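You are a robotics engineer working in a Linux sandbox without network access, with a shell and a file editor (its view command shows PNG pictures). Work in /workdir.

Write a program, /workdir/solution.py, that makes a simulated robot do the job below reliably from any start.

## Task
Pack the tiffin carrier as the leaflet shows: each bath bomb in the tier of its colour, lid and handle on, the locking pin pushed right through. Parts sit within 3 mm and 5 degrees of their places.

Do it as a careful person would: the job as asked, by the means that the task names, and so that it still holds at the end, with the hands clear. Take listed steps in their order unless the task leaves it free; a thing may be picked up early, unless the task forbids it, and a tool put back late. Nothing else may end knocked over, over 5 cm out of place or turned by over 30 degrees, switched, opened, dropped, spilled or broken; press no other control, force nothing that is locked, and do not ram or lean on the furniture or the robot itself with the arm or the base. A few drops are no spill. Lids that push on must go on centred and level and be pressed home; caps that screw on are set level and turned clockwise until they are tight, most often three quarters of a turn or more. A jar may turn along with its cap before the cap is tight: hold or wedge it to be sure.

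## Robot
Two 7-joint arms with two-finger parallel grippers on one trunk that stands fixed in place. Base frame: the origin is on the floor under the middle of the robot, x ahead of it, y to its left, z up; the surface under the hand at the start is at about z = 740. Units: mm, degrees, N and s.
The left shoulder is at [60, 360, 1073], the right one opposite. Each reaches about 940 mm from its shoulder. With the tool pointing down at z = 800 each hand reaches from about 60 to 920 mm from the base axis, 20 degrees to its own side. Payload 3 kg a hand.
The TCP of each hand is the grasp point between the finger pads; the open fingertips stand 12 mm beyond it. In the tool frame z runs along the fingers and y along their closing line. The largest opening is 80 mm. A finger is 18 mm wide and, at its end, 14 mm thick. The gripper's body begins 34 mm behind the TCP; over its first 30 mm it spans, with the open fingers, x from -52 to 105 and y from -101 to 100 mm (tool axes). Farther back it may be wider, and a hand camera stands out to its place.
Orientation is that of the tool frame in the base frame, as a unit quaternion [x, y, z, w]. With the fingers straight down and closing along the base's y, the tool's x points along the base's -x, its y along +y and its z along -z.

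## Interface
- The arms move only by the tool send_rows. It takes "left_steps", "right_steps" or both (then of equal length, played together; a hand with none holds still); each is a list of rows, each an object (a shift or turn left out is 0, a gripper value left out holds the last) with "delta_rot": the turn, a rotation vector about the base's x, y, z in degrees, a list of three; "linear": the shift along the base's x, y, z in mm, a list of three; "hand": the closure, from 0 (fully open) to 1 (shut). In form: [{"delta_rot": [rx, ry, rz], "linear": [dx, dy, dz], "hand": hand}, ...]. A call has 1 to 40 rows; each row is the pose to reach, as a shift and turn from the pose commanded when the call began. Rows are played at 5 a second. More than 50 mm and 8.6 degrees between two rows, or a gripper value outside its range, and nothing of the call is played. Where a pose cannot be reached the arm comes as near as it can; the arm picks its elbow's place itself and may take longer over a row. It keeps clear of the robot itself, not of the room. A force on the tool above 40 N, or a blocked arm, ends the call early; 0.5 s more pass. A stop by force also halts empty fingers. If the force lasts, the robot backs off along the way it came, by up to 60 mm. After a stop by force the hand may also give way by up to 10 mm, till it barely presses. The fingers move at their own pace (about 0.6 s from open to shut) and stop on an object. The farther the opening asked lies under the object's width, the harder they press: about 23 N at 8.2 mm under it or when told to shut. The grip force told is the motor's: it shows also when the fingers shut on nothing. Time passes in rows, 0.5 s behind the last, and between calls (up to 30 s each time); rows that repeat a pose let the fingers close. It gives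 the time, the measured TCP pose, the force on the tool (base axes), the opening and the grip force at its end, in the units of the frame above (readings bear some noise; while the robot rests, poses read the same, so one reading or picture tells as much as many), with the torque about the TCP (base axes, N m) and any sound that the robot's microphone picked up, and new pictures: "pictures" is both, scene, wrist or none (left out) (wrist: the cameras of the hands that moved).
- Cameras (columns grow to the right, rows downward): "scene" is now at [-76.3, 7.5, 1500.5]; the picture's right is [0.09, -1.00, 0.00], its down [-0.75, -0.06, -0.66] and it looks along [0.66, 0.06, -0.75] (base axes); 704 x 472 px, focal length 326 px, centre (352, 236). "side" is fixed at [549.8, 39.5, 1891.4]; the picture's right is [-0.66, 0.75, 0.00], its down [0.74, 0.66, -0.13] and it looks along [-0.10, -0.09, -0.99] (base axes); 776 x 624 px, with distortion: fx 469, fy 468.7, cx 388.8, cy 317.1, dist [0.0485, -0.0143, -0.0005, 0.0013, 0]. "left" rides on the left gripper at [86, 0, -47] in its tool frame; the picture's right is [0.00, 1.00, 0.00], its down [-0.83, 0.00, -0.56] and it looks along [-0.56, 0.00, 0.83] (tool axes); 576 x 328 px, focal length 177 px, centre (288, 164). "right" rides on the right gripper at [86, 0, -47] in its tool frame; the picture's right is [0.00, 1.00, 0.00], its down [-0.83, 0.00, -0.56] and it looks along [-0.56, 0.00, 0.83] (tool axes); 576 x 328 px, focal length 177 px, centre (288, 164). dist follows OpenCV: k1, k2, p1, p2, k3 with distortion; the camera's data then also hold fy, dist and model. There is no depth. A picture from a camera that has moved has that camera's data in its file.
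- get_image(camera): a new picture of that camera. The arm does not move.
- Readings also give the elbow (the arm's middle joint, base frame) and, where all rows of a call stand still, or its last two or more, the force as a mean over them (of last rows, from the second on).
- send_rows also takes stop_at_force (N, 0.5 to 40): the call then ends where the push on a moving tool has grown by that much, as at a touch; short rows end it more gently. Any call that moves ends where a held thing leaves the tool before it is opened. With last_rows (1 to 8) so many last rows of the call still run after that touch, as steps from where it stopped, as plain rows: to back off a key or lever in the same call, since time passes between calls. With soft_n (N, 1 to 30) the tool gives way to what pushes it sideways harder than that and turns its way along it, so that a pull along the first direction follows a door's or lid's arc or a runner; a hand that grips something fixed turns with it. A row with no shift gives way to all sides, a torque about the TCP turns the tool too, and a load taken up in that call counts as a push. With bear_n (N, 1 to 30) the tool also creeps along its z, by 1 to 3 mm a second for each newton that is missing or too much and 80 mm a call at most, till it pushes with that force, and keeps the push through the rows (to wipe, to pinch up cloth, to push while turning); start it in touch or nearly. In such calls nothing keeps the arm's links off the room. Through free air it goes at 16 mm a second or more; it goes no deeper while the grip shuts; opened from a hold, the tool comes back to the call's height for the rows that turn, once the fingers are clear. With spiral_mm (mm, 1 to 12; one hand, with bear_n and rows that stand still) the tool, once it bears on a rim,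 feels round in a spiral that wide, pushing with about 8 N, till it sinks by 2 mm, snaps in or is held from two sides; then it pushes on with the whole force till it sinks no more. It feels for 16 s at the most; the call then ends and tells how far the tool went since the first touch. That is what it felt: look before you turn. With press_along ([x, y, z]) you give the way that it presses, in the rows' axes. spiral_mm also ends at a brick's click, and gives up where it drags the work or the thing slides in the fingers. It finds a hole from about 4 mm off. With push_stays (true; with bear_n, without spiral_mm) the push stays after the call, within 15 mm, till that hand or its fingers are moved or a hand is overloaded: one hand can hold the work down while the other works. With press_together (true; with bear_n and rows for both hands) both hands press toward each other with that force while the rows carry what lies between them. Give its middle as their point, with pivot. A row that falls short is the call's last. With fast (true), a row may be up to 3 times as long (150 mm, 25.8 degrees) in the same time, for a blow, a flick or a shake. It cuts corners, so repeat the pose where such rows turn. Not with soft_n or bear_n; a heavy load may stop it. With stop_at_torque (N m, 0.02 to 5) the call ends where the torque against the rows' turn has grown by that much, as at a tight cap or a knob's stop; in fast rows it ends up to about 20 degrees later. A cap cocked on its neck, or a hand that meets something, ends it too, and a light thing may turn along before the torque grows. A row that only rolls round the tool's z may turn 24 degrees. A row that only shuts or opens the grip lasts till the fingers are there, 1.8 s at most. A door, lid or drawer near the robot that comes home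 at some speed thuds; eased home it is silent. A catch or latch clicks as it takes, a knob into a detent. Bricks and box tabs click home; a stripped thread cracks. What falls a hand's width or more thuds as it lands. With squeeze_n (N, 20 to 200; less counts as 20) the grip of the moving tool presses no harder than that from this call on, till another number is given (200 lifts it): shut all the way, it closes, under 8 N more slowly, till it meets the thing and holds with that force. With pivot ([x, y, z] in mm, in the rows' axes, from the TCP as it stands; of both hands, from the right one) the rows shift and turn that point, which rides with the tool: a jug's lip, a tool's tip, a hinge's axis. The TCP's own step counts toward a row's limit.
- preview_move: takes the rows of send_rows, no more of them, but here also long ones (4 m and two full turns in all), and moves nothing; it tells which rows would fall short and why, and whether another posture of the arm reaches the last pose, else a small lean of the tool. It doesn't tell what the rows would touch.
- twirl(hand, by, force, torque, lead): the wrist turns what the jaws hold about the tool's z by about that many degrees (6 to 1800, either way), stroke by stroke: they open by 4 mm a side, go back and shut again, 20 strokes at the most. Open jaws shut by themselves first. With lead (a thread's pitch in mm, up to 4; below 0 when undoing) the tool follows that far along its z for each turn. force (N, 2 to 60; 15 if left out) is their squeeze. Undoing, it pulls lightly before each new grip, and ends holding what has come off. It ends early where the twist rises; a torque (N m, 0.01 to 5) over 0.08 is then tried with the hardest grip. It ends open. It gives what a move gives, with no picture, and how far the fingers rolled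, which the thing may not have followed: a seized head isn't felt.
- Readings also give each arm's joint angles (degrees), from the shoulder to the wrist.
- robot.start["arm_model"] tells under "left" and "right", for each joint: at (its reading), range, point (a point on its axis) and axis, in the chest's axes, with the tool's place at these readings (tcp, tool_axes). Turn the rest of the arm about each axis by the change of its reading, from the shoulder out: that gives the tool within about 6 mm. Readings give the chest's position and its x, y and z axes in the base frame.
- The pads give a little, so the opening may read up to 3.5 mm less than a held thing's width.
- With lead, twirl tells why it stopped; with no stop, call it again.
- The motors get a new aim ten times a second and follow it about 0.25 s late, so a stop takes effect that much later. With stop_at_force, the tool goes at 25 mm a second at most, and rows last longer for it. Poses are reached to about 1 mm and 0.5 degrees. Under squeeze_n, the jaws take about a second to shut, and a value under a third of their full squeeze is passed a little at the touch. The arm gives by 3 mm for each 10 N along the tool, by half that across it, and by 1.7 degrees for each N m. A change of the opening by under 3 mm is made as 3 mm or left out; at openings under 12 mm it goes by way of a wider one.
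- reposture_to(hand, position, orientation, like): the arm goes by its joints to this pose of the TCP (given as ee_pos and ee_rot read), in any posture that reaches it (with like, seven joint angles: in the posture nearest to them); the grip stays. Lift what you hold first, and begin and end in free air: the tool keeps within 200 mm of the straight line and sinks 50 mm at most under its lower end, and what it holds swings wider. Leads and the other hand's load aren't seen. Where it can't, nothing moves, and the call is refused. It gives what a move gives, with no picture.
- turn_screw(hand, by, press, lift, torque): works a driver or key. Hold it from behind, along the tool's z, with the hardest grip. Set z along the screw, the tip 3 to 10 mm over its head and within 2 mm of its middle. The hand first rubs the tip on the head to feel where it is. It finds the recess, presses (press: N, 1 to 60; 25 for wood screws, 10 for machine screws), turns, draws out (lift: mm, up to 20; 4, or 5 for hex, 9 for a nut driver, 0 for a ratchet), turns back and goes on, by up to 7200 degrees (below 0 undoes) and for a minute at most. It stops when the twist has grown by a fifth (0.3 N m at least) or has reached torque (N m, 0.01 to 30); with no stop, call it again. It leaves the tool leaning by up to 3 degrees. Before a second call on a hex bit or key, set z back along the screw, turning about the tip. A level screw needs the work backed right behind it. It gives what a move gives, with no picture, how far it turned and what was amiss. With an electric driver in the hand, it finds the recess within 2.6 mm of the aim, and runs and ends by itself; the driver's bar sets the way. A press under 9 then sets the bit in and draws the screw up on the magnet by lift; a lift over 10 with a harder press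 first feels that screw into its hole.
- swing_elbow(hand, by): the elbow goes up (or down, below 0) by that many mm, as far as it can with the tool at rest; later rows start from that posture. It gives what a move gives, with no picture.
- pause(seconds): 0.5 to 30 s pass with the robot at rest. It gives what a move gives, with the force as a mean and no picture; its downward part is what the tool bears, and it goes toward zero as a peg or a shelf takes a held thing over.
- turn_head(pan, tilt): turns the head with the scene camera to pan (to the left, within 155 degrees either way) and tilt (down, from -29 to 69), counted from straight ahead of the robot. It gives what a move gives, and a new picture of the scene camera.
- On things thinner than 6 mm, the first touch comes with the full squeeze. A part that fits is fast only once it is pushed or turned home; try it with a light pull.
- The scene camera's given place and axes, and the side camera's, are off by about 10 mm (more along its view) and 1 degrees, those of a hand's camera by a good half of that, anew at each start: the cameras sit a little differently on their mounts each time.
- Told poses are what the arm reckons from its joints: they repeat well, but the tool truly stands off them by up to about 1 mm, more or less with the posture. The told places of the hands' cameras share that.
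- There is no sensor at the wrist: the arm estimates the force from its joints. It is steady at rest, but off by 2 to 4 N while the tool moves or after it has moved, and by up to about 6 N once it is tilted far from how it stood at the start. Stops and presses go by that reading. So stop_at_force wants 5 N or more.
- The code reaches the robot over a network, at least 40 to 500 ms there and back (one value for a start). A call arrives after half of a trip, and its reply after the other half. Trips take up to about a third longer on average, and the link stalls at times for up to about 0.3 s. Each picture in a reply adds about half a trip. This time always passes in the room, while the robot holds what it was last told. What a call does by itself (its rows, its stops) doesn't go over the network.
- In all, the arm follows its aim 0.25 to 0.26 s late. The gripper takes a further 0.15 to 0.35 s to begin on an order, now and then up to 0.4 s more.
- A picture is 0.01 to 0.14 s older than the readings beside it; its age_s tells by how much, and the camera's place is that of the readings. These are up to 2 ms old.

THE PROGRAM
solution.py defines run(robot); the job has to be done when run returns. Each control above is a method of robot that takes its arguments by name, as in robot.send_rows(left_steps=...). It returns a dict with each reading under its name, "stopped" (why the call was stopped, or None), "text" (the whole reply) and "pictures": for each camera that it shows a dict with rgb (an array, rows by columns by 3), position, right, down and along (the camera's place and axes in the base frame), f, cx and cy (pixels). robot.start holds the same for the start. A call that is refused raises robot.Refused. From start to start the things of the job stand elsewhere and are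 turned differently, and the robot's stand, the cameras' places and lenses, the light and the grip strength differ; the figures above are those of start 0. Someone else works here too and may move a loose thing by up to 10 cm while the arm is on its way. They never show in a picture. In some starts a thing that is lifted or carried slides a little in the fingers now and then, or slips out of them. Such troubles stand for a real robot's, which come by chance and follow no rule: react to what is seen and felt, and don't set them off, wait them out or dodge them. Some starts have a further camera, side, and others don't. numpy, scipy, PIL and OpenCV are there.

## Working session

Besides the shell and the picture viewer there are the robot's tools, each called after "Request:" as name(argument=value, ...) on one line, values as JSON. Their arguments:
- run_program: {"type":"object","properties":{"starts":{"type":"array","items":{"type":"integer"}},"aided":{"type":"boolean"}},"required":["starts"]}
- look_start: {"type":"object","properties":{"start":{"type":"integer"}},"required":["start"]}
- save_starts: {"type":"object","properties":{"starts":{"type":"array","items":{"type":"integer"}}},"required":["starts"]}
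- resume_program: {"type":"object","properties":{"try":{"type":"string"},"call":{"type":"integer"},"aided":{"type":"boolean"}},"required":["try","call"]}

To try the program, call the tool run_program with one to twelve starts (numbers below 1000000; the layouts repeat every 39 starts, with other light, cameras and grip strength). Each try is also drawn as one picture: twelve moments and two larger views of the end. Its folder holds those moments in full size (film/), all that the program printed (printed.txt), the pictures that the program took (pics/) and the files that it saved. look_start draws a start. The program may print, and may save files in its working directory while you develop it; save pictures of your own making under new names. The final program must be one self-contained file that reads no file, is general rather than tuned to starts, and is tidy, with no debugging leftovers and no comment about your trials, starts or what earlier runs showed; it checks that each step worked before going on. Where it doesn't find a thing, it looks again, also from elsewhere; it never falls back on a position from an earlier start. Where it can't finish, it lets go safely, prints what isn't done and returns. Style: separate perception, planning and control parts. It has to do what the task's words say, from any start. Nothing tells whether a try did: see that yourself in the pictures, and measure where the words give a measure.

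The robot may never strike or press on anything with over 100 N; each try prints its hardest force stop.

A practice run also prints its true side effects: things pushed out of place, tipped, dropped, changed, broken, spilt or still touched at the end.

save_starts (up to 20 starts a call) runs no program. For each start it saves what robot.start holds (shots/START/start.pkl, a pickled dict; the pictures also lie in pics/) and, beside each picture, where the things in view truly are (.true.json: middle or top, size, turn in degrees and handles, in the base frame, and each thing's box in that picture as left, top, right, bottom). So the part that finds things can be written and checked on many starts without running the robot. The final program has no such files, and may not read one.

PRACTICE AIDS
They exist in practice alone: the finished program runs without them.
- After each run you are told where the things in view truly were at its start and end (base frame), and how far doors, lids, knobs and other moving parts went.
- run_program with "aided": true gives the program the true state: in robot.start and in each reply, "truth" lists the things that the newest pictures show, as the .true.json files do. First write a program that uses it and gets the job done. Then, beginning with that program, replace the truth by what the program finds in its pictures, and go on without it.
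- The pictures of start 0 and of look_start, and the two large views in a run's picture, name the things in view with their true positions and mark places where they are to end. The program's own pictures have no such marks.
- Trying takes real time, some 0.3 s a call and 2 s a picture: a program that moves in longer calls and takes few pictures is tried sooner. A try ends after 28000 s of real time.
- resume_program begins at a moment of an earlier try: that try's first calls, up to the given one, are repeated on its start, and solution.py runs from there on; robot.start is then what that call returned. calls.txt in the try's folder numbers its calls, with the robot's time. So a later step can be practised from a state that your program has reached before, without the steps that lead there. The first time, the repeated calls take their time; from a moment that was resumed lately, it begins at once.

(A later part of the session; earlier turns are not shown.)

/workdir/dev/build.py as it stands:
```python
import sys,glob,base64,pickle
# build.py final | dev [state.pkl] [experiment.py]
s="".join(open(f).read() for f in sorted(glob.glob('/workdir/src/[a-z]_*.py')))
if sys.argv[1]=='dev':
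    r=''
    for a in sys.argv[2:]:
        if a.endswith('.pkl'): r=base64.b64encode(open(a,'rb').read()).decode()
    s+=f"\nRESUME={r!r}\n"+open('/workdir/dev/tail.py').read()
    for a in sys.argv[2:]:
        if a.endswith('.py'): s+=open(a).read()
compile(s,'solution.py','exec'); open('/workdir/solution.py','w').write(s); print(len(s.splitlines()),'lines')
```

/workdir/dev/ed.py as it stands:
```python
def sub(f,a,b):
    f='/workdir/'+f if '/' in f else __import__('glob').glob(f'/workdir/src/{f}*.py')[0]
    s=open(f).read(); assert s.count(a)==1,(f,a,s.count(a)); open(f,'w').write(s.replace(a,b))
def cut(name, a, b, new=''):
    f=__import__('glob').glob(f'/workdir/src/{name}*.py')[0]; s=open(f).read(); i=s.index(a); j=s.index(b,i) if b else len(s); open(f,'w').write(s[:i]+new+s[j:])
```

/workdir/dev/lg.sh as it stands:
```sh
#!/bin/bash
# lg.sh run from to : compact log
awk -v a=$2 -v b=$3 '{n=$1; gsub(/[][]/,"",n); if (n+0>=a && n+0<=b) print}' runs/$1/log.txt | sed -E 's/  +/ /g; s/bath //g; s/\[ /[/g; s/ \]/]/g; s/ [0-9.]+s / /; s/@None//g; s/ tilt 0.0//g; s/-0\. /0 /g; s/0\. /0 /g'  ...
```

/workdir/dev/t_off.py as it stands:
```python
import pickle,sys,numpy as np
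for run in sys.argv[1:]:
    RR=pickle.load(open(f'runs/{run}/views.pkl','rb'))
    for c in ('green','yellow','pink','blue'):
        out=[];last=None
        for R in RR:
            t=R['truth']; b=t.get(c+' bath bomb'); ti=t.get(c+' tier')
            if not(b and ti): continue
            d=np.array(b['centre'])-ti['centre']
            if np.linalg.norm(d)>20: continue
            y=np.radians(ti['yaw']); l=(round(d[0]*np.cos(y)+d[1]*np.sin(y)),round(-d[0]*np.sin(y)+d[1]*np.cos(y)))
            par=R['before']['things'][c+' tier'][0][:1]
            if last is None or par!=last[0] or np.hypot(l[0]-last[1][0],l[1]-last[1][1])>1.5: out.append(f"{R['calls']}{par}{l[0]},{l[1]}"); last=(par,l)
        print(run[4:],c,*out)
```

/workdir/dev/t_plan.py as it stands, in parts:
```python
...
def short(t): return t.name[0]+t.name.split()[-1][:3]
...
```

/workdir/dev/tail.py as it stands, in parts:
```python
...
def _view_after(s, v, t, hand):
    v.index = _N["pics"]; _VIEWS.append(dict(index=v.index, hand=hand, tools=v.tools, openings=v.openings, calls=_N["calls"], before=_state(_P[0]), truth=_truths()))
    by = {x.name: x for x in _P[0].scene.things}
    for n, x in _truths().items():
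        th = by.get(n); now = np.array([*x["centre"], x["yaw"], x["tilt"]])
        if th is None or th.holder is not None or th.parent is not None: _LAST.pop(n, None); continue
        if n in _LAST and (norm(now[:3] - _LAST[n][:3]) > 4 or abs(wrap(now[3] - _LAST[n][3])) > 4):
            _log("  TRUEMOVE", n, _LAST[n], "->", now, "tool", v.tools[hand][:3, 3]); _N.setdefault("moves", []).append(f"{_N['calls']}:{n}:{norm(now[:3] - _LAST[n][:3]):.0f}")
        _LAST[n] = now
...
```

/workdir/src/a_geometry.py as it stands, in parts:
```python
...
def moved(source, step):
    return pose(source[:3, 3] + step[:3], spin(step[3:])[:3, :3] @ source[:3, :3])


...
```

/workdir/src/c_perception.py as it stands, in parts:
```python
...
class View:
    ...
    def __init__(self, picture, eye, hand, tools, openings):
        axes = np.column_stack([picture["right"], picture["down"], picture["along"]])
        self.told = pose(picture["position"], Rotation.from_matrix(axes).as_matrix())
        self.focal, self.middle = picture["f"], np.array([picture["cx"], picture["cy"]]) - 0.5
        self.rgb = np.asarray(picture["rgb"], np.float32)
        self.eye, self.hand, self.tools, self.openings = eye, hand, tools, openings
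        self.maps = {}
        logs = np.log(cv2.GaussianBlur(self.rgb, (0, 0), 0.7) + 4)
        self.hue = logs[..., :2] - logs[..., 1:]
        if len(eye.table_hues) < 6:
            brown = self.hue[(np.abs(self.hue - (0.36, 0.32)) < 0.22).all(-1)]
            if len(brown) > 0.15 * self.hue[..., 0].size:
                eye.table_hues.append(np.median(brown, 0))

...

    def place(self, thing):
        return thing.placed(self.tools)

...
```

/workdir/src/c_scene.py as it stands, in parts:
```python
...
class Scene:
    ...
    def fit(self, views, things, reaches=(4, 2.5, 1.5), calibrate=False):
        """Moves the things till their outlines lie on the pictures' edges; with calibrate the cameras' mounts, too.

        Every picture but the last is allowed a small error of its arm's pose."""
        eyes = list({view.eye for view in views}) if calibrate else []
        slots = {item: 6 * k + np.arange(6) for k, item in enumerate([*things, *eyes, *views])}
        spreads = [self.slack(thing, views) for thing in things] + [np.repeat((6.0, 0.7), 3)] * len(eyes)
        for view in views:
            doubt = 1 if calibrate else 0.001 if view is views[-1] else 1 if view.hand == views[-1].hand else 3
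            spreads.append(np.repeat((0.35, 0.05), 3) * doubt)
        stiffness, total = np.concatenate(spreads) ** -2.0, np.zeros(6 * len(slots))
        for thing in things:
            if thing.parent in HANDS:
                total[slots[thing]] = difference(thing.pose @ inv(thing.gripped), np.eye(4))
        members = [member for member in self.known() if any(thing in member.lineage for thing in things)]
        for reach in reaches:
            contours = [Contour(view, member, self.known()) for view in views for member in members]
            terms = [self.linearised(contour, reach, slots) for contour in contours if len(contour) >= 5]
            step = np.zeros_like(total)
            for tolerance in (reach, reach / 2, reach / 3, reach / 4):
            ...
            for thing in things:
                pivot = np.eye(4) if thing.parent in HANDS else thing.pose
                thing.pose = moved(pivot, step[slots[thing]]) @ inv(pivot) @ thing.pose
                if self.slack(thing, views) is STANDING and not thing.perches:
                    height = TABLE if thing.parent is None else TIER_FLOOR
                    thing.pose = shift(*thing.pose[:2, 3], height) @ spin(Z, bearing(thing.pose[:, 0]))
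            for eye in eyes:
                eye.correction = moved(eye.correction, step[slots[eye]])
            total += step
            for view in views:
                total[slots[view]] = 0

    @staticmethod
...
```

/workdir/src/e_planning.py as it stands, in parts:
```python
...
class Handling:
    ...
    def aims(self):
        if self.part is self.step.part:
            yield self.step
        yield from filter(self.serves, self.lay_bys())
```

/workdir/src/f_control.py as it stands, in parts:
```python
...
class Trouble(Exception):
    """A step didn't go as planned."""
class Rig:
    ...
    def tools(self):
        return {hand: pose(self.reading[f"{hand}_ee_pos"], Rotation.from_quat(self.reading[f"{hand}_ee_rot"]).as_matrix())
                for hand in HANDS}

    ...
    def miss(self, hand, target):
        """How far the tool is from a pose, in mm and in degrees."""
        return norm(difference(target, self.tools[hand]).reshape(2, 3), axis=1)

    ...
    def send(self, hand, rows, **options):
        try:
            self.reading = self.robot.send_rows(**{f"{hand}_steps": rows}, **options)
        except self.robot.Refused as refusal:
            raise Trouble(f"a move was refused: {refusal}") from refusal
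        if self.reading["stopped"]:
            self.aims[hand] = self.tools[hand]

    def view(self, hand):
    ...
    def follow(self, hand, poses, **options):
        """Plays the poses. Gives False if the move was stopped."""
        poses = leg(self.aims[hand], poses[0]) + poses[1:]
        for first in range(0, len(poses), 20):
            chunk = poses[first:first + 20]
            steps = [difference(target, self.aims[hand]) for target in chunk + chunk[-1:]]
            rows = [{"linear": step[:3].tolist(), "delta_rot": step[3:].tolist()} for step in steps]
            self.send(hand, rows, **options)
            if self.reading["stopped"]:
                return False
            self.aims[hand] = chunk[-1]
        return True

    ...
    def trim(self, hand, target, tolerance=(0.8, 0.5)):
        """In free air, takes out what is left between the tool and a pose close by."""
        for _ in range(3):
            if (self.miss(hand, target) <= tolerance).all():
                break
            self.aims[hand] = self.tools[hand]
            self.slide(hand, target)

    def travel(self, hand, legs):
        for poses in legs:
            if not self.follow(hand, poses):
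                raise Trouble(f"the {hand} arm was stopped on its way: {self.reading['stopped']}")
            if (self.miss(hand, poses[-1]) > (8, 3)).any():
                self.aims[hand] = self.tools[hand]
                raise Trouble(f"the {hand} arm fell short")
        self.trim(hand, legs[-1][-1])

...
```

View /workdir/dev/m0.png

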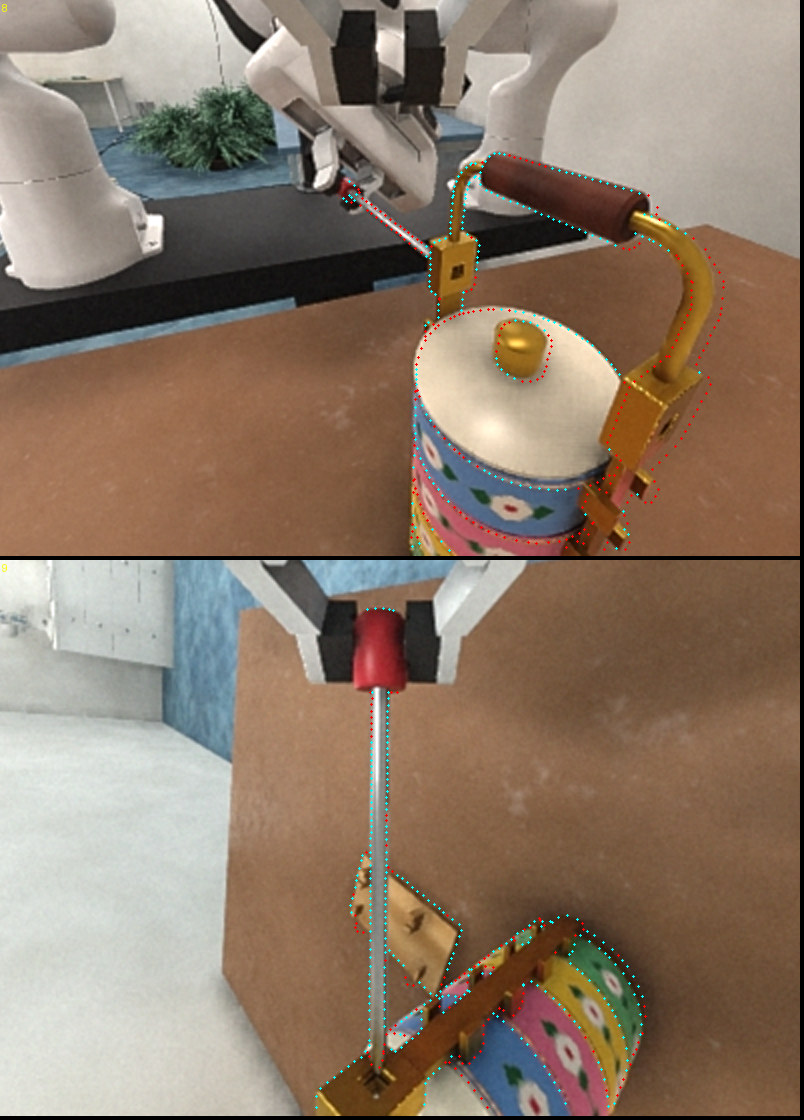

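```bash
cd /workdir; python - <<'E'
exec(open('dev/ed.py').read())
sub('c_perc','''        self.maps = {}
''','''        self.arm_error, self.maps = np.zeros(6), {}
''')
sub('c_perc','''    def place(self, thing):''','''    def nudge(self, step):
        """Corrects the told pose of the hand that took the picture."""
        motion = moved(self.told, step) @ inv(self.told)
        self.told, self.tools[self.hand] = motion @ self.told, motion @ self.tools[self.hand]
        self.arm_error = self.arm_error + step

    def place(self, thing):''')
sub('c_scene','''        for view in views:
            doubt = 1 if calibrate else 0.001 if view is views[-1] else 1 if view.hand == views[-1].hand else 3
            spreads.append(np.repeat((0.35, 0.05), 3) * doubt)
        stiffness, total = np.concatenate(spreads) ** -2.0, np.zeros(6 * len(slots))
''','''        total = np.zeros(6 * len(slots))
        for view in views:
            doubt = 1 if calibrate else 0.001 if view is views[-1] else 1 if view.hand == views[-1].hand else 3
            spreads.append(np.repeat((0.35, 0.05), 3) * doubt)
            total[slots[view]] = view.arm_error
        stiffness = np.concatenate(spreads) ** -2.0
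''')
sub('c_scene','''            total += step
            for view in views:
                total[slots[view]] = 0
''','''            for view in views:
                view.nudge(step[slots[view]])
            total += step
''')
sub('f_con','Gives False if the move was stopped.','Gives False if the move was stopped or fell short.')
sub('f_con','''            if self.reading["stopped"]:
                return False
''','''            if self.reading["stopped"] or (self.miss(hand, chunk[-1]) > (8, 3)).any():
                self.aims[hand] = self.tools[hand]
                return False
''')
cut('f_con','''                raise Trouble(f"the {hand} arm was stopped''','        self.trim(hand, legs','''                raise Trouble(f"the {hand} arm didn't get there: {self.reading['stopped'] or 'it fell short'}")
''')
t=open('dev/tail.py').read().replace('tools=v.tools,','tools=dict(v.tools),'); open('dev/tail.py','w').write(t)
E
python dev/build.py dev
```

```text
1851 lines
```

Request:
run_program(starts=[7,13,24,37,38,8], aided=true)

```text
start 7: the program ran to its end; ended at 888 s after 380 calls; force stops 0; side effects: none; picture: runs/030_start7/film.png
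truly, at the start (base frame, mm): tiffin frame middle [497.0, 24.0, 834.0], turned 4.0 degrees; green tier middle [628.0, 379.0, 759.0], turned -160.0 degrees; green bath bomb middle [390.0, -16.0, 751.0], turned -22.0 degrees; yellow tier middle [316.0, 167.0, 759.0], turned 58.0 degrees; yellow bath bomb middle [437.0, -210.0, 751.0], turned -149.0 degrees; pink tier middle [533.0, 177.0, 759.0], turned 104.0 degrees; pink bath bomb middle [356.0, -105.0, 751.0], turned 137.0 degrees; blue tier middle [321.0, 357.0, 759.0], turned 60.0 degrees; blue bath bomb middle [436.0, -115.0, 751.0], turned -9.0 degrees; tiffin lid middle [589.0, -346.0, 755.0], turned 45.0 degrees; tiffin handle middle [618.0, -134.0, 778.0], turned -103.0 degrees; locking pin middle [517.0, -148.0, 763.0], turned -89.0 degrees; leaflet middle [780.0, -59.0, 873.0], turned -86.0 degrees; handle rest middle [540.0, -144.0, 752.0], turned -89.0 degrees
truly, at the end (base frame, mm): tiffin frame middle [498.0, 24.0, 834.0], turned 4.0 degrees; green tier middle [498.0, 24.0, 765.0], turned -176.0 degrees; green bath bomb middle [499.0, 20.0, 764.0], turned -62.0 degrees; yellow tier middle [498.0, 24.0, 799.0], turned 4.0 degrees; yellow bath bomb middle [499.0, 30.0, 798.0], turned 173.0 degrees; pink tier middle [498.0, 24.0, 833.0], turned -175.0 degrees; pink bath bomb middle [498.0, 18.0, 832.0], turned -132.0 degrees; blue tier middle [497.0, 24.0, 867.0], turned 4.0 degrees; blue bath bomb middle [497.0, 30.0, 866.0], turned -62.0 degrees; tiffin lid middle [497.0, 25.0, 895.0], turned 63.0 degrees; tiffin handle middle [498.0, 24.0, 942.0], turned -176.0 degrees; locking pin middle [495.0, 24.0, 916.0], turned -176.0 degrees
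calls 380 pics 121 undone [] troubles [] moves []

start 13: the program ran to its end; ended at 954 s after 409 calls; force stops 1, the hardest at 40 N; side effects: none; picture: runs/030_start13/film.png
truly, at the start (base frame, mm): tiffin frame middle [489.0, 119.0, 834.0], turned -85.0 degrees; green tier middle [545.0, 372.0, 759.0], turned 145.0 degrees; green bath bomb middle [401.0, -34.0, 751.0], turned 168.0 degrees; yellow tier middle [357.0, 86.0, 759.0], turned 105.0 degrees; yellow bath bomb middle [333.0, -112.0, 751.0], turned -86.0 degrees; pink tier middle [616.0, 88.0, 759.0], turned 93.0 degrees; pink bath bomb middle [431.0, -165.0, 751.0], turned -135.0 degrees; blue tier middle [383.0, 272.0, 759.0], turned 101.0 degrees; blue bath bomb middle [492.0, 1.0, 751.0], turned 87.0 degrees; tiffin lid middle [504.0, -312.0, 755.0], turned -94.0 degrees; tiffin handle middle [635.0, -169.0, 778.0], turned 81.0 degrees; locking pin middle [525.0, -163.0, 763.0], turned -103.0 degrees; handle rest middle [548.0, -165.0, 752.0], turned -103.0 degrees; leaflet middle [870.0, 25.0, 873.0], turned -89.0 degrees
truly, at the end (base frame, mm): tiffin frame middle [489.0, 119.0, 834.0], turned -85.0 degrees; green tier middle [489.0, 119.0, 765.0], turned 94.0 degrees; green bath bomb middle [495.0, 121.0, 764.0], turned 126.0 degrees; yellow tier middle [489.0, 119.0, 799.0], turned 95.0 degrees; yellow bath bomb middle [492.0, 119.0, 798.0], turned -117.0 degrees; pink tier middle [489.0, 119.0, 833.0], turned -85.0 degrees; pink bath bomb middle [484.0, 119.0, 832.0], turned -26.0 degrees; blue tier middle [489.0, 119.0, 867.0], turned 95.0 degrees; blue bath bomb middle [496.0, 120.0, 866.0], turned 86.0 degrees; tiffin lid middle [489.0, 119.0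, 895.0], turned -82.0 degrees; tiffin handle middle [488.0, 120.0, 942.0], turned 95.0 degrees; locking pin middle [489.0, 116.0, 916.0], turned -85.0 degrees
calls 409 pics 126 undone [] troubles ['82:green bomb stayed in fingers', '97:green bomb stayed in fingers'] moves ['101:green tier:4']

start 24: the program ran to its end; ended at 1009 s after 524 calls; force stops 0; side effects: none; picture: runs/030_start24/film.png
truly, at the start (base frame, mm): tiffin frame middle [365.0, 9.0, 834.0], turned 123.0 degrees; green tier middle [604.0, 394.0, 759.0], turned 99.0 degrees; green bath bomb middle [388.0, -102.0, 751.0], turned -91.0 degrees; yellow tier middle [373.0, 180.0, 759.0], turned 175.0 degrees; yellow bath bomb middle [328.0, -253.0, 751.0], turned 155.0 degrees; pink tier middle [570.0, 112.0, 759.0], turned 157.0 degrees; pink bath bomb middle [273.0, -101.0, 751.0], turned -175.0 degrees; blue tier middle [379.0, 361.0, 759.0], turned -38.0 degrees; blue bath bomb middle [575.0, -50.0, 751.0], turned 77.0 degrees; tiffin lid middle [463.0, -261.0, 755.0], turned -169.0 degrees; tiffin handle middle [644.0, -260.0, 753.0], turned -78.0 degrees; locking pin middle [555.0, -171.0, 763.0], turned -101.0 degrees; leaflet middle [806.0, 76.0, 873.0], turned -93.0 degrees; handle rest middle [579.0, -172.0, 752.0], turned -101.0 degrees
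truly, at the end (base frame, mm): tiffin frame middle [365.0, 9.0, 834.0], turned 123.0 degrees; green tier middle [364.0, 8.0, 765.0], turned 123.0 degrees; green bath bomb middle [368.0, 10.0, 764.0], turned -119.0 degrees; yellow tier middle [365.0, 8.0, 799.0], turned 123.0 degrees; yellow bath bomb middle [358.0, 4.0, 798.0], turned -26.0 degrees; pink tier middle [364.0, 8.0, 833.0], turned 123.0 degrees; pink bath bomb middle [368.0, 10.0, 832.0], turned 143.0 degrees; blue tier middle [364.0, 8.0, 867.0], turned -58.0 degrees; blue bath bomb middle [370.0, 12.0, 866.0], turned 73.0 degrees; tiffin lid middle [364.0, 9.0, 895.0], turned -161.0 degrees; tiffin handle middle [364.0, 9.0, 942.0], turned 122.0 degrees; locking pin middle [366.0, 5.0, 916.0], turned -57.0 degrees
calls 524 pics 153 undone [] troubles ['120:green bomb stayed in fingers', '132:green bomb stayed in fingers', '169:green tier has moved', '178:hand met something on its way to green bomb', '184:green bomb has moved', '191:hand met something on its way to green bomb'] moves []

start 37: the program ran to its end; ended at 1276 s after 597 calls; force stops 0; side effects: none; picture: runs/030_start37/film.png
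truly, at the start (base frame, mm): tiffin frame middle [592.0, 128.0, 834.0], turned -58.0 degrees; green tier middle [616.0, 463.0, 759.0], turned 54.0 degrees; green bath bomb middle [353.0, 110.0, 751.0], turned -178.0 degrees; yellow tier middle [438.0, 257.0, 759.0], turned 117.0 degrees; yellow bath bomb middle [402.0, -275.0, 751.0], turned 177.0 degrees; pink tier middle [630.0, 296.0, 759.0], turned -85.0 degrees; pink bath bomb middle [394.0, 26.0, 751.0], turned -16.0 degrees; blue tier middle [456.0, 473.0, 759.0], turned -110.0 degrees; blue bath bomb middle [392.0, -53.0, 751.0], turned 105.0 degrees; tiffin lid middle [526.0, -244.0, 755.0], turned -89.0 degrees; tiffin handle middle [690.0, -48.0, 782.0], turned 170.0 degrees; locking pin middle [657.0, -144.0, 745.0], turned 80.0 degrees; handle rest middle [621.0, -60.0, 752.0], turned -98.0 degrees; leaflet middle [863.0, 138.0, 873.0], turned -88.0 degrees
truly, at the end (base frame, mm): tiffin frame middle [592.0, 127.0, 834.0], turned -57.0 degrees; green tier middle [592.0, 127.0, 765.0], turned 124.0 degrees; green bath bomb middle [598.0, 124.0, 764.0], turned -59.0 degrees; yellow tier middle [592.0, 127.0, 799.0], turned 124.0 degrees; yellow bath bomb middle [588.0, 125.0, 798.0], turned -179.0 degrees; pink tier middle [592.0, 128.0, 833.0], turned -57.0 degrees; pink bath bomb middle [598.0, 128.0, 832.0], turned 7.0 degrees; blue tier middle [592.0, 128.0, 867.0], turned 123.0 degrees; blue bath bomb middle [591.0, 124.0, 866.0], turned 23.0 degrees; tiffin lid middle [592.0, 128.0, 895.0], turned -58.0 degrees; tiffin handle middle [593.0, 127.0, 942.0], turned 123.0 degrees; locking pin middle [590.0, 129.0, 916.0], turned 124.0 degrees
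calls 597 pics 172 undone [green bath bomb, blue bath bomb] troubles ['114:green tier has moved', '125:hand met something on its way to green bomb', '134:hand met something on its way to green bomb', '140:green bomb has moved', '189:hand met something on its way to green bomb', '198:hand met something on its way to green bomb', "206:green tier isn't where it was", '367:hand met something on its way to pink bomb'] moves ['206:green tier:702', '221:green tier:620', '223:green tier:69', '228:green tier:114']

start 38: the program ran to its end; ended at 1068 s after 531 calls; force stops 0; side effects: none; picture: runs/030_start38/film.png
truly, at the start (base frame, mm): tiffin frame middle [491.0, 86.0, 834.0], turned -174.0 degrees; green tier middle [666.0, 404.0, 759.0], turned -22.0 degrees; green bath bomb middle [462.0, -66.0, 751.0], turned 16.0 degrees; yellow tier middle [525.0, 231.0, 759.0], turned -86.0 degrees; yellow bath bomb middle [419.0, -166.0, 751.0], turned 144.0 degrees; pink tier middle [645.0, 205.0, 759.0], turned 78.0 degrees; pink bath bomb middle [580.0, -210.0, 751.0], turned -78.0 degrees; blue tier middle [499.0, 394.0, 759.0], turned 84.0 degrees; blue bath bomb middle [595.0, 32.0, 751.0], turned 28.0 degrees; tiffin lid middle [596.0, -325.0, 755.0], turned -135.0 degrees; tiffin handle middle [699.0, -203.0, 778.0], turned -90.0 degrees; locking pin middle [677.0, -17.0, 763.0], turned -87.0 degrees; handle rest middle [700.0, -12.0, 752.0], turned -87.0 degrees; leaflet middle [919.0, 69.0, 873.0], turned -89.0 degrees
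truly, at the end (base frame, mm): tiffin frame middle [493.0, 85.0, 834.0], turned -170.0 degrees; green tier middle [494.0, 85.0, 765.0], turned 9.0 degrees; green bath bomb middle [494.0, 88.0, 764.0], turned 32.0 degrees; yellow tier middle [495.0, 85.0, 799.0], turned -170.0 degrees; yellow bath bomb middle [496.0, 77.0, 798.0], turned 65.0 degrees; pink tier middle [495.0, 85.0, 833.0], turned 9.0 degrees; pink bath bomb middle [497.0, 78.0, 832.0], turned -122.0 degrees; blue tier middle [494.0, 84.0, 867.0], turned 10.0 degrees; blue bath bomb middle [494.0, 88.0, 866.0], turned -36.0 degrees; tiffin lid middle [493.0, 84.0, 895.0], turned -136.0 degrees; tiffin handle middle [494.0, 84.0, 942.0], turned -170.0 degrees; locking pin middle [490.0, 85.0, 916.0], turned -170.0 degrees
calls 531 pics 156 undone [green bath bomb] troubles ['108:green tier has moved', '118:hand met something on its way to green bomb', '129:hand met something on its way to green bomb', '141:hand met something on its way to green bomb', '162:green bomb stayed in fingers', '174:green bomb stayed in fingers', '207:hand met something on its way to green bomb', '214:green bomb has moved'] moves ['178:green tier:4']

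start 8: the program ran to its end; ended at 1112 s after 564 calls; force stops 0; side effects: none; picture: runs/030_start8/film.png
truly, at the start (base frame, mm): tiffin frame middle [685.0, -29.0, 834.0], turned 164.0 degrees; green tier middle [714.0, 370.0, 759.0], turned -34.0 degrees; green bath bomb middle [519.0, -54.0, 751.0], turned -41.0 degrees; yellow tier middle [445.0, 90.0, 759.0], turned -69.0 degrees; yellow bath bomb middle [382.0, -166.0, 751.0], turned -44.0 degrees; pink tier middle [683.0, 144.0, 759.0], turned -178.0 degrees; pink bath bomb middle [390.0, -35.0, 751.0], turned 137.0 degrees; blue tier middle [504.0, 282.0, 759.0], turned -89.0 degrees; blue bath bomb middle [487.0, -172.0, 751.0], turned 156.0 degrees; tiffin lid middle [503.0, -328.0, 755.0], turned 172.0 degrees; tiffin handle middle [722.0, -224.0, 782.0], turned -140.0 degrees; locking pin middle [625.0, -194.0, 763.0], turned -82.0 degrees; handle rest middle [648.0, -187.0, 752.0], turned -82.0 degrees; leaflet middle [905.0, -49.0, 873.0], turned -90.0 degrees
truly, at the end (base frame, mm): tiffin frame middle [685.0, -29.0, 834.0], turned 164.0 degrees; green tier middle [686.0, -29.0, 765.0], turned 165.0 degrees; green bath bomb middle [688.0, -24.0, 764.0], turned 157.0 degrees; yellow tier middle [685.0, -28.0, 799.0], turned 164.0 degrees; yellow bath bomb middle [688.0, -25.0, 798.0], turned -164.0 degrees; pink tier middle [685.0, -28.0, 833.0], turned 165.0 degrees; pink bath bomb middle [685.0, -31.0, 832.0], turned 115.0 degrees; blue tier middle [686.0, -28.0, 867.0], turned -15.0 degrees; blue bath bomb middle [687.0, -23.0, 866.0], turned -103.0 degrees; tiffin lid middle [686.0, -29.0, 895.0], turned -174.0 degrees; tiffin handle middle [686.0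, -29.0, 942.0], turned 165.0 degrees; locking pin middle [682.0, -27.0, 916.0], turned 165.0 degrees
calls 564 pics 171 undone [green bath bomb] troubles ['85:green tier has left fingers', '93:green tier has moved', '98:green bomb has moved', '105:hand met something on its way to green bomb', '111:green bomb has moved', '179:green tier has moved', '190:hand met something on its way to green bomb', '241:yellow bomb stayed in fingers'] moves []
```

```bash
cd /workdir; python dev/t_off.py 030_start7 030_start13 030_start38; dev/lg.sh 030_start13 74 112 'route\|cpu\|align' 170
```

```text
start7 green 84N0,0 100l1,2 114f0,4
start7 yellow 138N0,0 154r1,-1 169f0,6
start7 pink 189N0,0 206l1,0 221f1,6
start7 blue 244N-1,-1 260r0,0 274f-1,6
start13 green 78N0,1 127l1,0 139f1,-6
start13 yellow 157N0,0 175l0,-1 191f0,-3
start13 pink 231N1,0 247l1,0 262f0,-5
start13 blue 282N0,0 298r0,-1 311f0,-7
start38 green 73N-1,-1 78N0,1 90l-1,-1 99N0,6 158N0,0 187N1,4 229r0,4 241f0,3
start38 yellow 261N0,0 277l1,0 295f1,8
start38 pink 312N1,0 331l0,1 349f1,-7
start38 blue 390N0,0 395N0,2 406l0,2 423f1,4
[75] go left [545. 371. 816.] [0.7 0.3] [10 18 -10 140 10 22 -83] dq 12.0
[76] pic [24] green tier [544.8 371.3 740.] yaw 144.9 sup 0.93/113 ERR [-0.2 -0.7 0.] -0.1
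[76] left [-0.2 0.5 -0.1 -0.1 0.3 -0.3]
[77] slide True miss [0.7 0.5 -0.4 -0.1 0.3 -0.1] F [-0.2 0.3 0.9]
[78] pic [25] green tier [544.9 371.6 740.] yaw 144.6 sup 0.77/164 ERR [-0.1 -0.4 0.] -0.4
[78] at [0.1 0.8 14.4]
[79] grip left 50.9 -> 51.5 0.2
[81] grip left 40 -> 47.6 40.4
[82] grip left 0 -> 47.6 40.3
[82] TROUBLE the green bomb stayed in the fingers
[82] ADVANCE green bomb left []
[86] go left [545. 372. 816.] [0.6 0.2] [11 18 -11 140 11 22 -84] dq 13.0
[87] pic [26] green tier [544.8 372.4 740.] yaw 145.4 sup 0.91/112 ERR [-0.2 -0.6 0.] 0.4
[87] left [0.3 0.6 0.5 -0.1 -0.1 0.6]
[88] STOPPED send_rows stopped in row 10 (left hand): the force on the tool changed by as much as was asked; the 
[88] slide False miss [0.1 -0.6 -1.7 -0.1 -0.1 -0.1] F [-1.4 -1.1 3.3]
[89] pic [27] green tier [545. 372.7 740.] yaw 145.1 sup 0.83/160 ERR [0 -0.3 0.] 0.1
[89] at [-0.1 0.6 15.7]
[90] grip left 50.7 -> 48.4 7.2
[91] grip left 0 -> 47.6 40.6
[92] grip left 50.7 -> 48.4 7.3
[93] grip left 0 -> 47.6 39.7
[94] grip left 51.2 -> 51.5 0.0
[96] grip left 40 -> 47.1 40.4
[97] grip left 0 -> 47.1 40.0
[97] TROUBLE the green bomb stayed in the fingers
[97] ADVANCE green bomb left []
[100] go left [545. 373. 816.] [0.6 0.3] [10 18 -10 140 10 23 -84] dq 12.0
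[101] TRUEMOVE green tier [545. 373. 759. 145. 0.] -> [546. 369. 759. 149. 0.] tool [544.3 373.2 815.7]
[101] pic [28] green tier [545.8 369.1 740.] yaw 149.1 sup 0.90/106 ERR [-0.2 0.1 0.] 0.1
[102] slide True miss [-0.2 0.2 0.4 0 0.2 0.2] F [-0.1 0.5 0.1]
[103] pic [29] green tier [546.1 369.2 740.] yaw 149.3 sup 0.92/111 ERR [0.1 0.2 0.] 0.3
[103] left [-0.1 0.3 0.4 0 0.2 0.4]
[104] STOPPED send_rows stopped in row 10 (left hand): the force on the tool changed by as much as was asked; the 
[104] slide False miss [-0.7 0 -3.6 0 0.2 0.2] F [1.1 0.1 1.5]
[105] pic [30] green tier [545.8 369.1 740.] yaw 149.0 sup 0.88/159 ERR [-0.2 0.1 0.] 0.0
[105] at [-0.8 -0.4 17.6]
[106] grip left 50.2 -> 48.6 1.9
[107] grip left 0 -> 47.3 35.2
[108] grip left 50.2 -> 48.6 2.8
[109] grip left 0 -> 47.3 34.7
[110] grip left 50.7 -> 48.1 7.1
[111] grip left 0 -> 47.1 41.0
[112] grip left 51.2 -> 51.2 0.0
```

```bash
cd /workdir; dev/lg.sh 030_start38 92 135 'route\|cpu\|align' 170;  dev/lg.sh 030_start7 92 110 'route\|cpu\|align\|pic' 170
```

```text
[93] go left [360 -62. 805.] [0.6 0.4] [117 46 -59 128 62 43 14] dq 62.0
[94] pic [30] green tier@left slip [0.2 0.1 -0.3 0.3 0 0.5] sup 0.86/150 ERR [0.3 0 -0.4] -0.2 T1
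[94] left [-0.4 0.1 0.4 0.4 0.2 0.2]
[95] slide True miss [-0.2 0.4 0.1 0.1 0.3 0.1] F [0.3 -1.8 -1.6]
[96] pic [31] green tier@left slip [0.2 0.1 -0.2 0.4 -0.1 0.5] sup 0.86/149 ERR [0.2 -0.5 -1.1] -0.1 T1
[97] grip left 12.5 -> 12.4 0.0
[99] pic [32] green tier [359.2 -20.9 740.] yaw -0.3 sup 0.87/136 ERR [-0.8 -0.9 0.] -0.3
[99] ADVANCE green tier None []
[100] grip right 13 -> 13.1 0.1
[104] go left [400 430 1330.] [0.7 0.2] [121 40 -153 111 18 105 -33] dq 153.0
[105] reposture left [-11.1 -32.7 -0.4 111.7 -0.3 101. -11.5]
[107] go right [359. -63. 825.] [0.5 0.3] [-74 -19 125 149 40 25 16] dq 125.0
[108] pic [33] green tier [358.9 -20.9 740.] yaw -0.1 sup 0.88/123 ERR [-1.1 -0.9 0.] -0.1
[108] in_tier 33 green tier True [0 6.] ERR [-1.1 -0.9 -0.8]
[108] TROUBLE the green tier has moved
[108] ADVANCE green bomb green tier []
[109] grip left 51.4 -> 51.5 0.1
[110] go right [400 -430 1330.] [0.3 0.3] [-27 -33 9 112 5 102 -18] dq 15.0
[113] go left [359. -17. 828.] [0.7 0.3] [25 17 24 140 -17 24 -26] dq 26.0
[114] pic [34] green tier [359.9 -19.8 740.] yaw 0.0 sup 0.80/154 ERR [-0.1 0.2 0.] 0.0
[114] in_tier 34 green tier True [0 6.] ERR [-0.1 0.2 -0.8]
[115] slide True miss [-0.5 -0.3 -0.6 0.2 0.1 0.2] F [-0.6 -0.1 0.2]
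[116] pic [34, 35] green tier [359.8 -19.7 740.] yaw -0.1 sup 0.79/297 ERR [-0.2 0.3 0.] -0.1
[117] STOPPED send_rows stopped in row 6 (left hand): the force on the tool changed by as much as was asked; the c
[117] slide False miss [-0.2 0.6 -17.6 -0.2 0.2 0.] F [-0.6 -0.5 0.8]
[118] TROUBLE the hand met something on its way to the green bomb
[118] ADVANCE green bomb green tier []
[119] grip right 51.4 -> 51.3 0.0
[123] go left [400 430 1330.] [0.6 0.5] [-11 -33 0 112 0 101 -11] dq 1.0
[124] go right [360 -16. 828.] [0.8 0.5] [7 17 38 144 -27 24 -21] dq 42.0
[125] pic [36] green tier [358.4 -21.1 740.] yaw -0.4 sup 0.88/148 ERR [0.4 -1.1 0.] -0.4
[125] in_tier 36 green tier True [0.5 6.] ERR [0 -1.1 -0.8]
[126] slide True miss [-0.1 -0.5 0.4 0.5 -0.2 0.3] F [-2.9 -0.7 1.3]
[127] pic [36, 37] green tier [358.4 -21.2 740.] yaw -0.3 sup 0.87/289 ERR [0.4 -1.2 0.] -0.3
[128] STOPPED send_rows stopped in row 5 (right hand): the force on the tool changed by as much as was asked; the 
[128] slide False miss [-1. -0.4 -18. 0.3 0 0.3] F [-1.3 -1.9 1.1]
[129] TROUBLE the hand met something on its way to the green bomb
[129] ADVANCE green bomb green tier []
[130] grip left 51.4 -> 51.5 0.0
[133] go right [400 -430 1330.] [0.4 0.2] [-28 -34 11 112 6 101 -18] dq 17.0
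[92] in_tier 27 green tier True [-0.5 0.] ERR [0.3 0 -0.8]
[93] slide True miss [-0.9 -0.6 -0.1 -0.4 0.1 -0.3] F [0.4 0.3 1.1]
[95] slide True miss [-0.6 -0.5 0.3 -0.3 -0.1 -0.2] F [1.2 0.1 1.2]
[96] slide True miss [-0.9 -0.1 -0.1 -0.3 -0.1 -0.2] F [-0.5 0.2 -0.9]
[97] slide True miss [-0.7 -0.4 -0.3 -0.3 -0.1 -0.2] F [0.7 0.7 -0.5]
[98] grip left 0 -> 3.5 40.9
[100] ADVANCE green tier left []
[104] go left [499. -4. 966.] [0.7 0.4] [10 13 30 121 -9 49 -130] dq 30.0
[105] left [-1. -0.3 0.4 -0.3 0.1 -0.2]
[106] slide True miss [-0.5 0 -0.3 -0.3 0.3 -0.3] F [1.7 -1. -0.8]
[107] left [-0.6 -0.6 0.7 -0.2 0.3 0.2]
[108] slide True miss [-0.8 -0.3 0.1 -0.3 0.1 -0.3] F [0.6 0.8 0.8]
[109] at [-1.3 -0.6 154.6]
[110] slide True miss [-1.1 -0.5 -0.9 -0.1 0.2 -0.2] F [0 -0.3 1.3]
```

```bash
cd /workdir && ls && ls src dev runs | head -150 && wc -l src/*.py
```

```text
dev
pics
runs
shots
solution.py
src
start0
dev:
a.png
b.png
ba0.py
build.py
cal0.pkl
chroma.py
colstat.py
common.py
dimfit.py
e1.py
e2.py
e3.py
e4.py
e5.py
e6.py
e7.py
e8.py
ed.py
found0.pkl
found11.pkl
found16.pkl
found18.pkl
found19.pkl
found24.pkl
found27.pkl
found3.pkl
found34.pkl
found37.pkl
found4.pkl
found6.pkl
lg.sh
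lib0.py
lib1.py
list.py
m0.png
m1.png
models_dev.py
mont.py
p0.txt
p1.txt
rv.py
show.py
t2.py
t_arm.py
t_bomb.py
t_cal.py
t_find.py
t_null.py
t_off.py
t_ov.py
t_pin.py
t_plan.py
t_r2.py
t_reach.py
t_route.py
t_tip.py
t_why.py
t_why2.py
t_yaw.py
tail.py
x1.py

runs:
003_start0
004_start0
005_start0
006_start0
007_start0
008_start3
009_start0
009_start11
009_start16
009_start18
009_start19
009_start24
009_start27
009_start3
009_start34
009_start37
009_start4
009_start6
010_start0
011_start0
012_start0
013_start0
014_start0
015_start0
016_start0
017_start0
018_start0
019_start0
020_start0
021_start0
022_start0
023_start0
024_start0
025_start0
026_start3
026_start6
027_start1
027_start2
027_start4
027_start5
027_start6
027_start7
028_start11
028_start16
028_start24
028_start30
028_start37
028_start7
029_start16
030_start13
030_start24
030_start37
030_start38
030_start7
030_start8

src:
a_geometry.py
b_models.py
c_perception.py
c_scene.py
d_kinematics.py
e_planning.py
f_control.py
g_job.py
  168 src/a_geometry.py
  186 src/b_models.py
  190 src/c_perception.py
  313 src/c_scene.py
   83 src/d_kinematics.py
  369 src/e_planning.py
  107 src/f_control.py
  331 src/g_job.py
 1747 total
```

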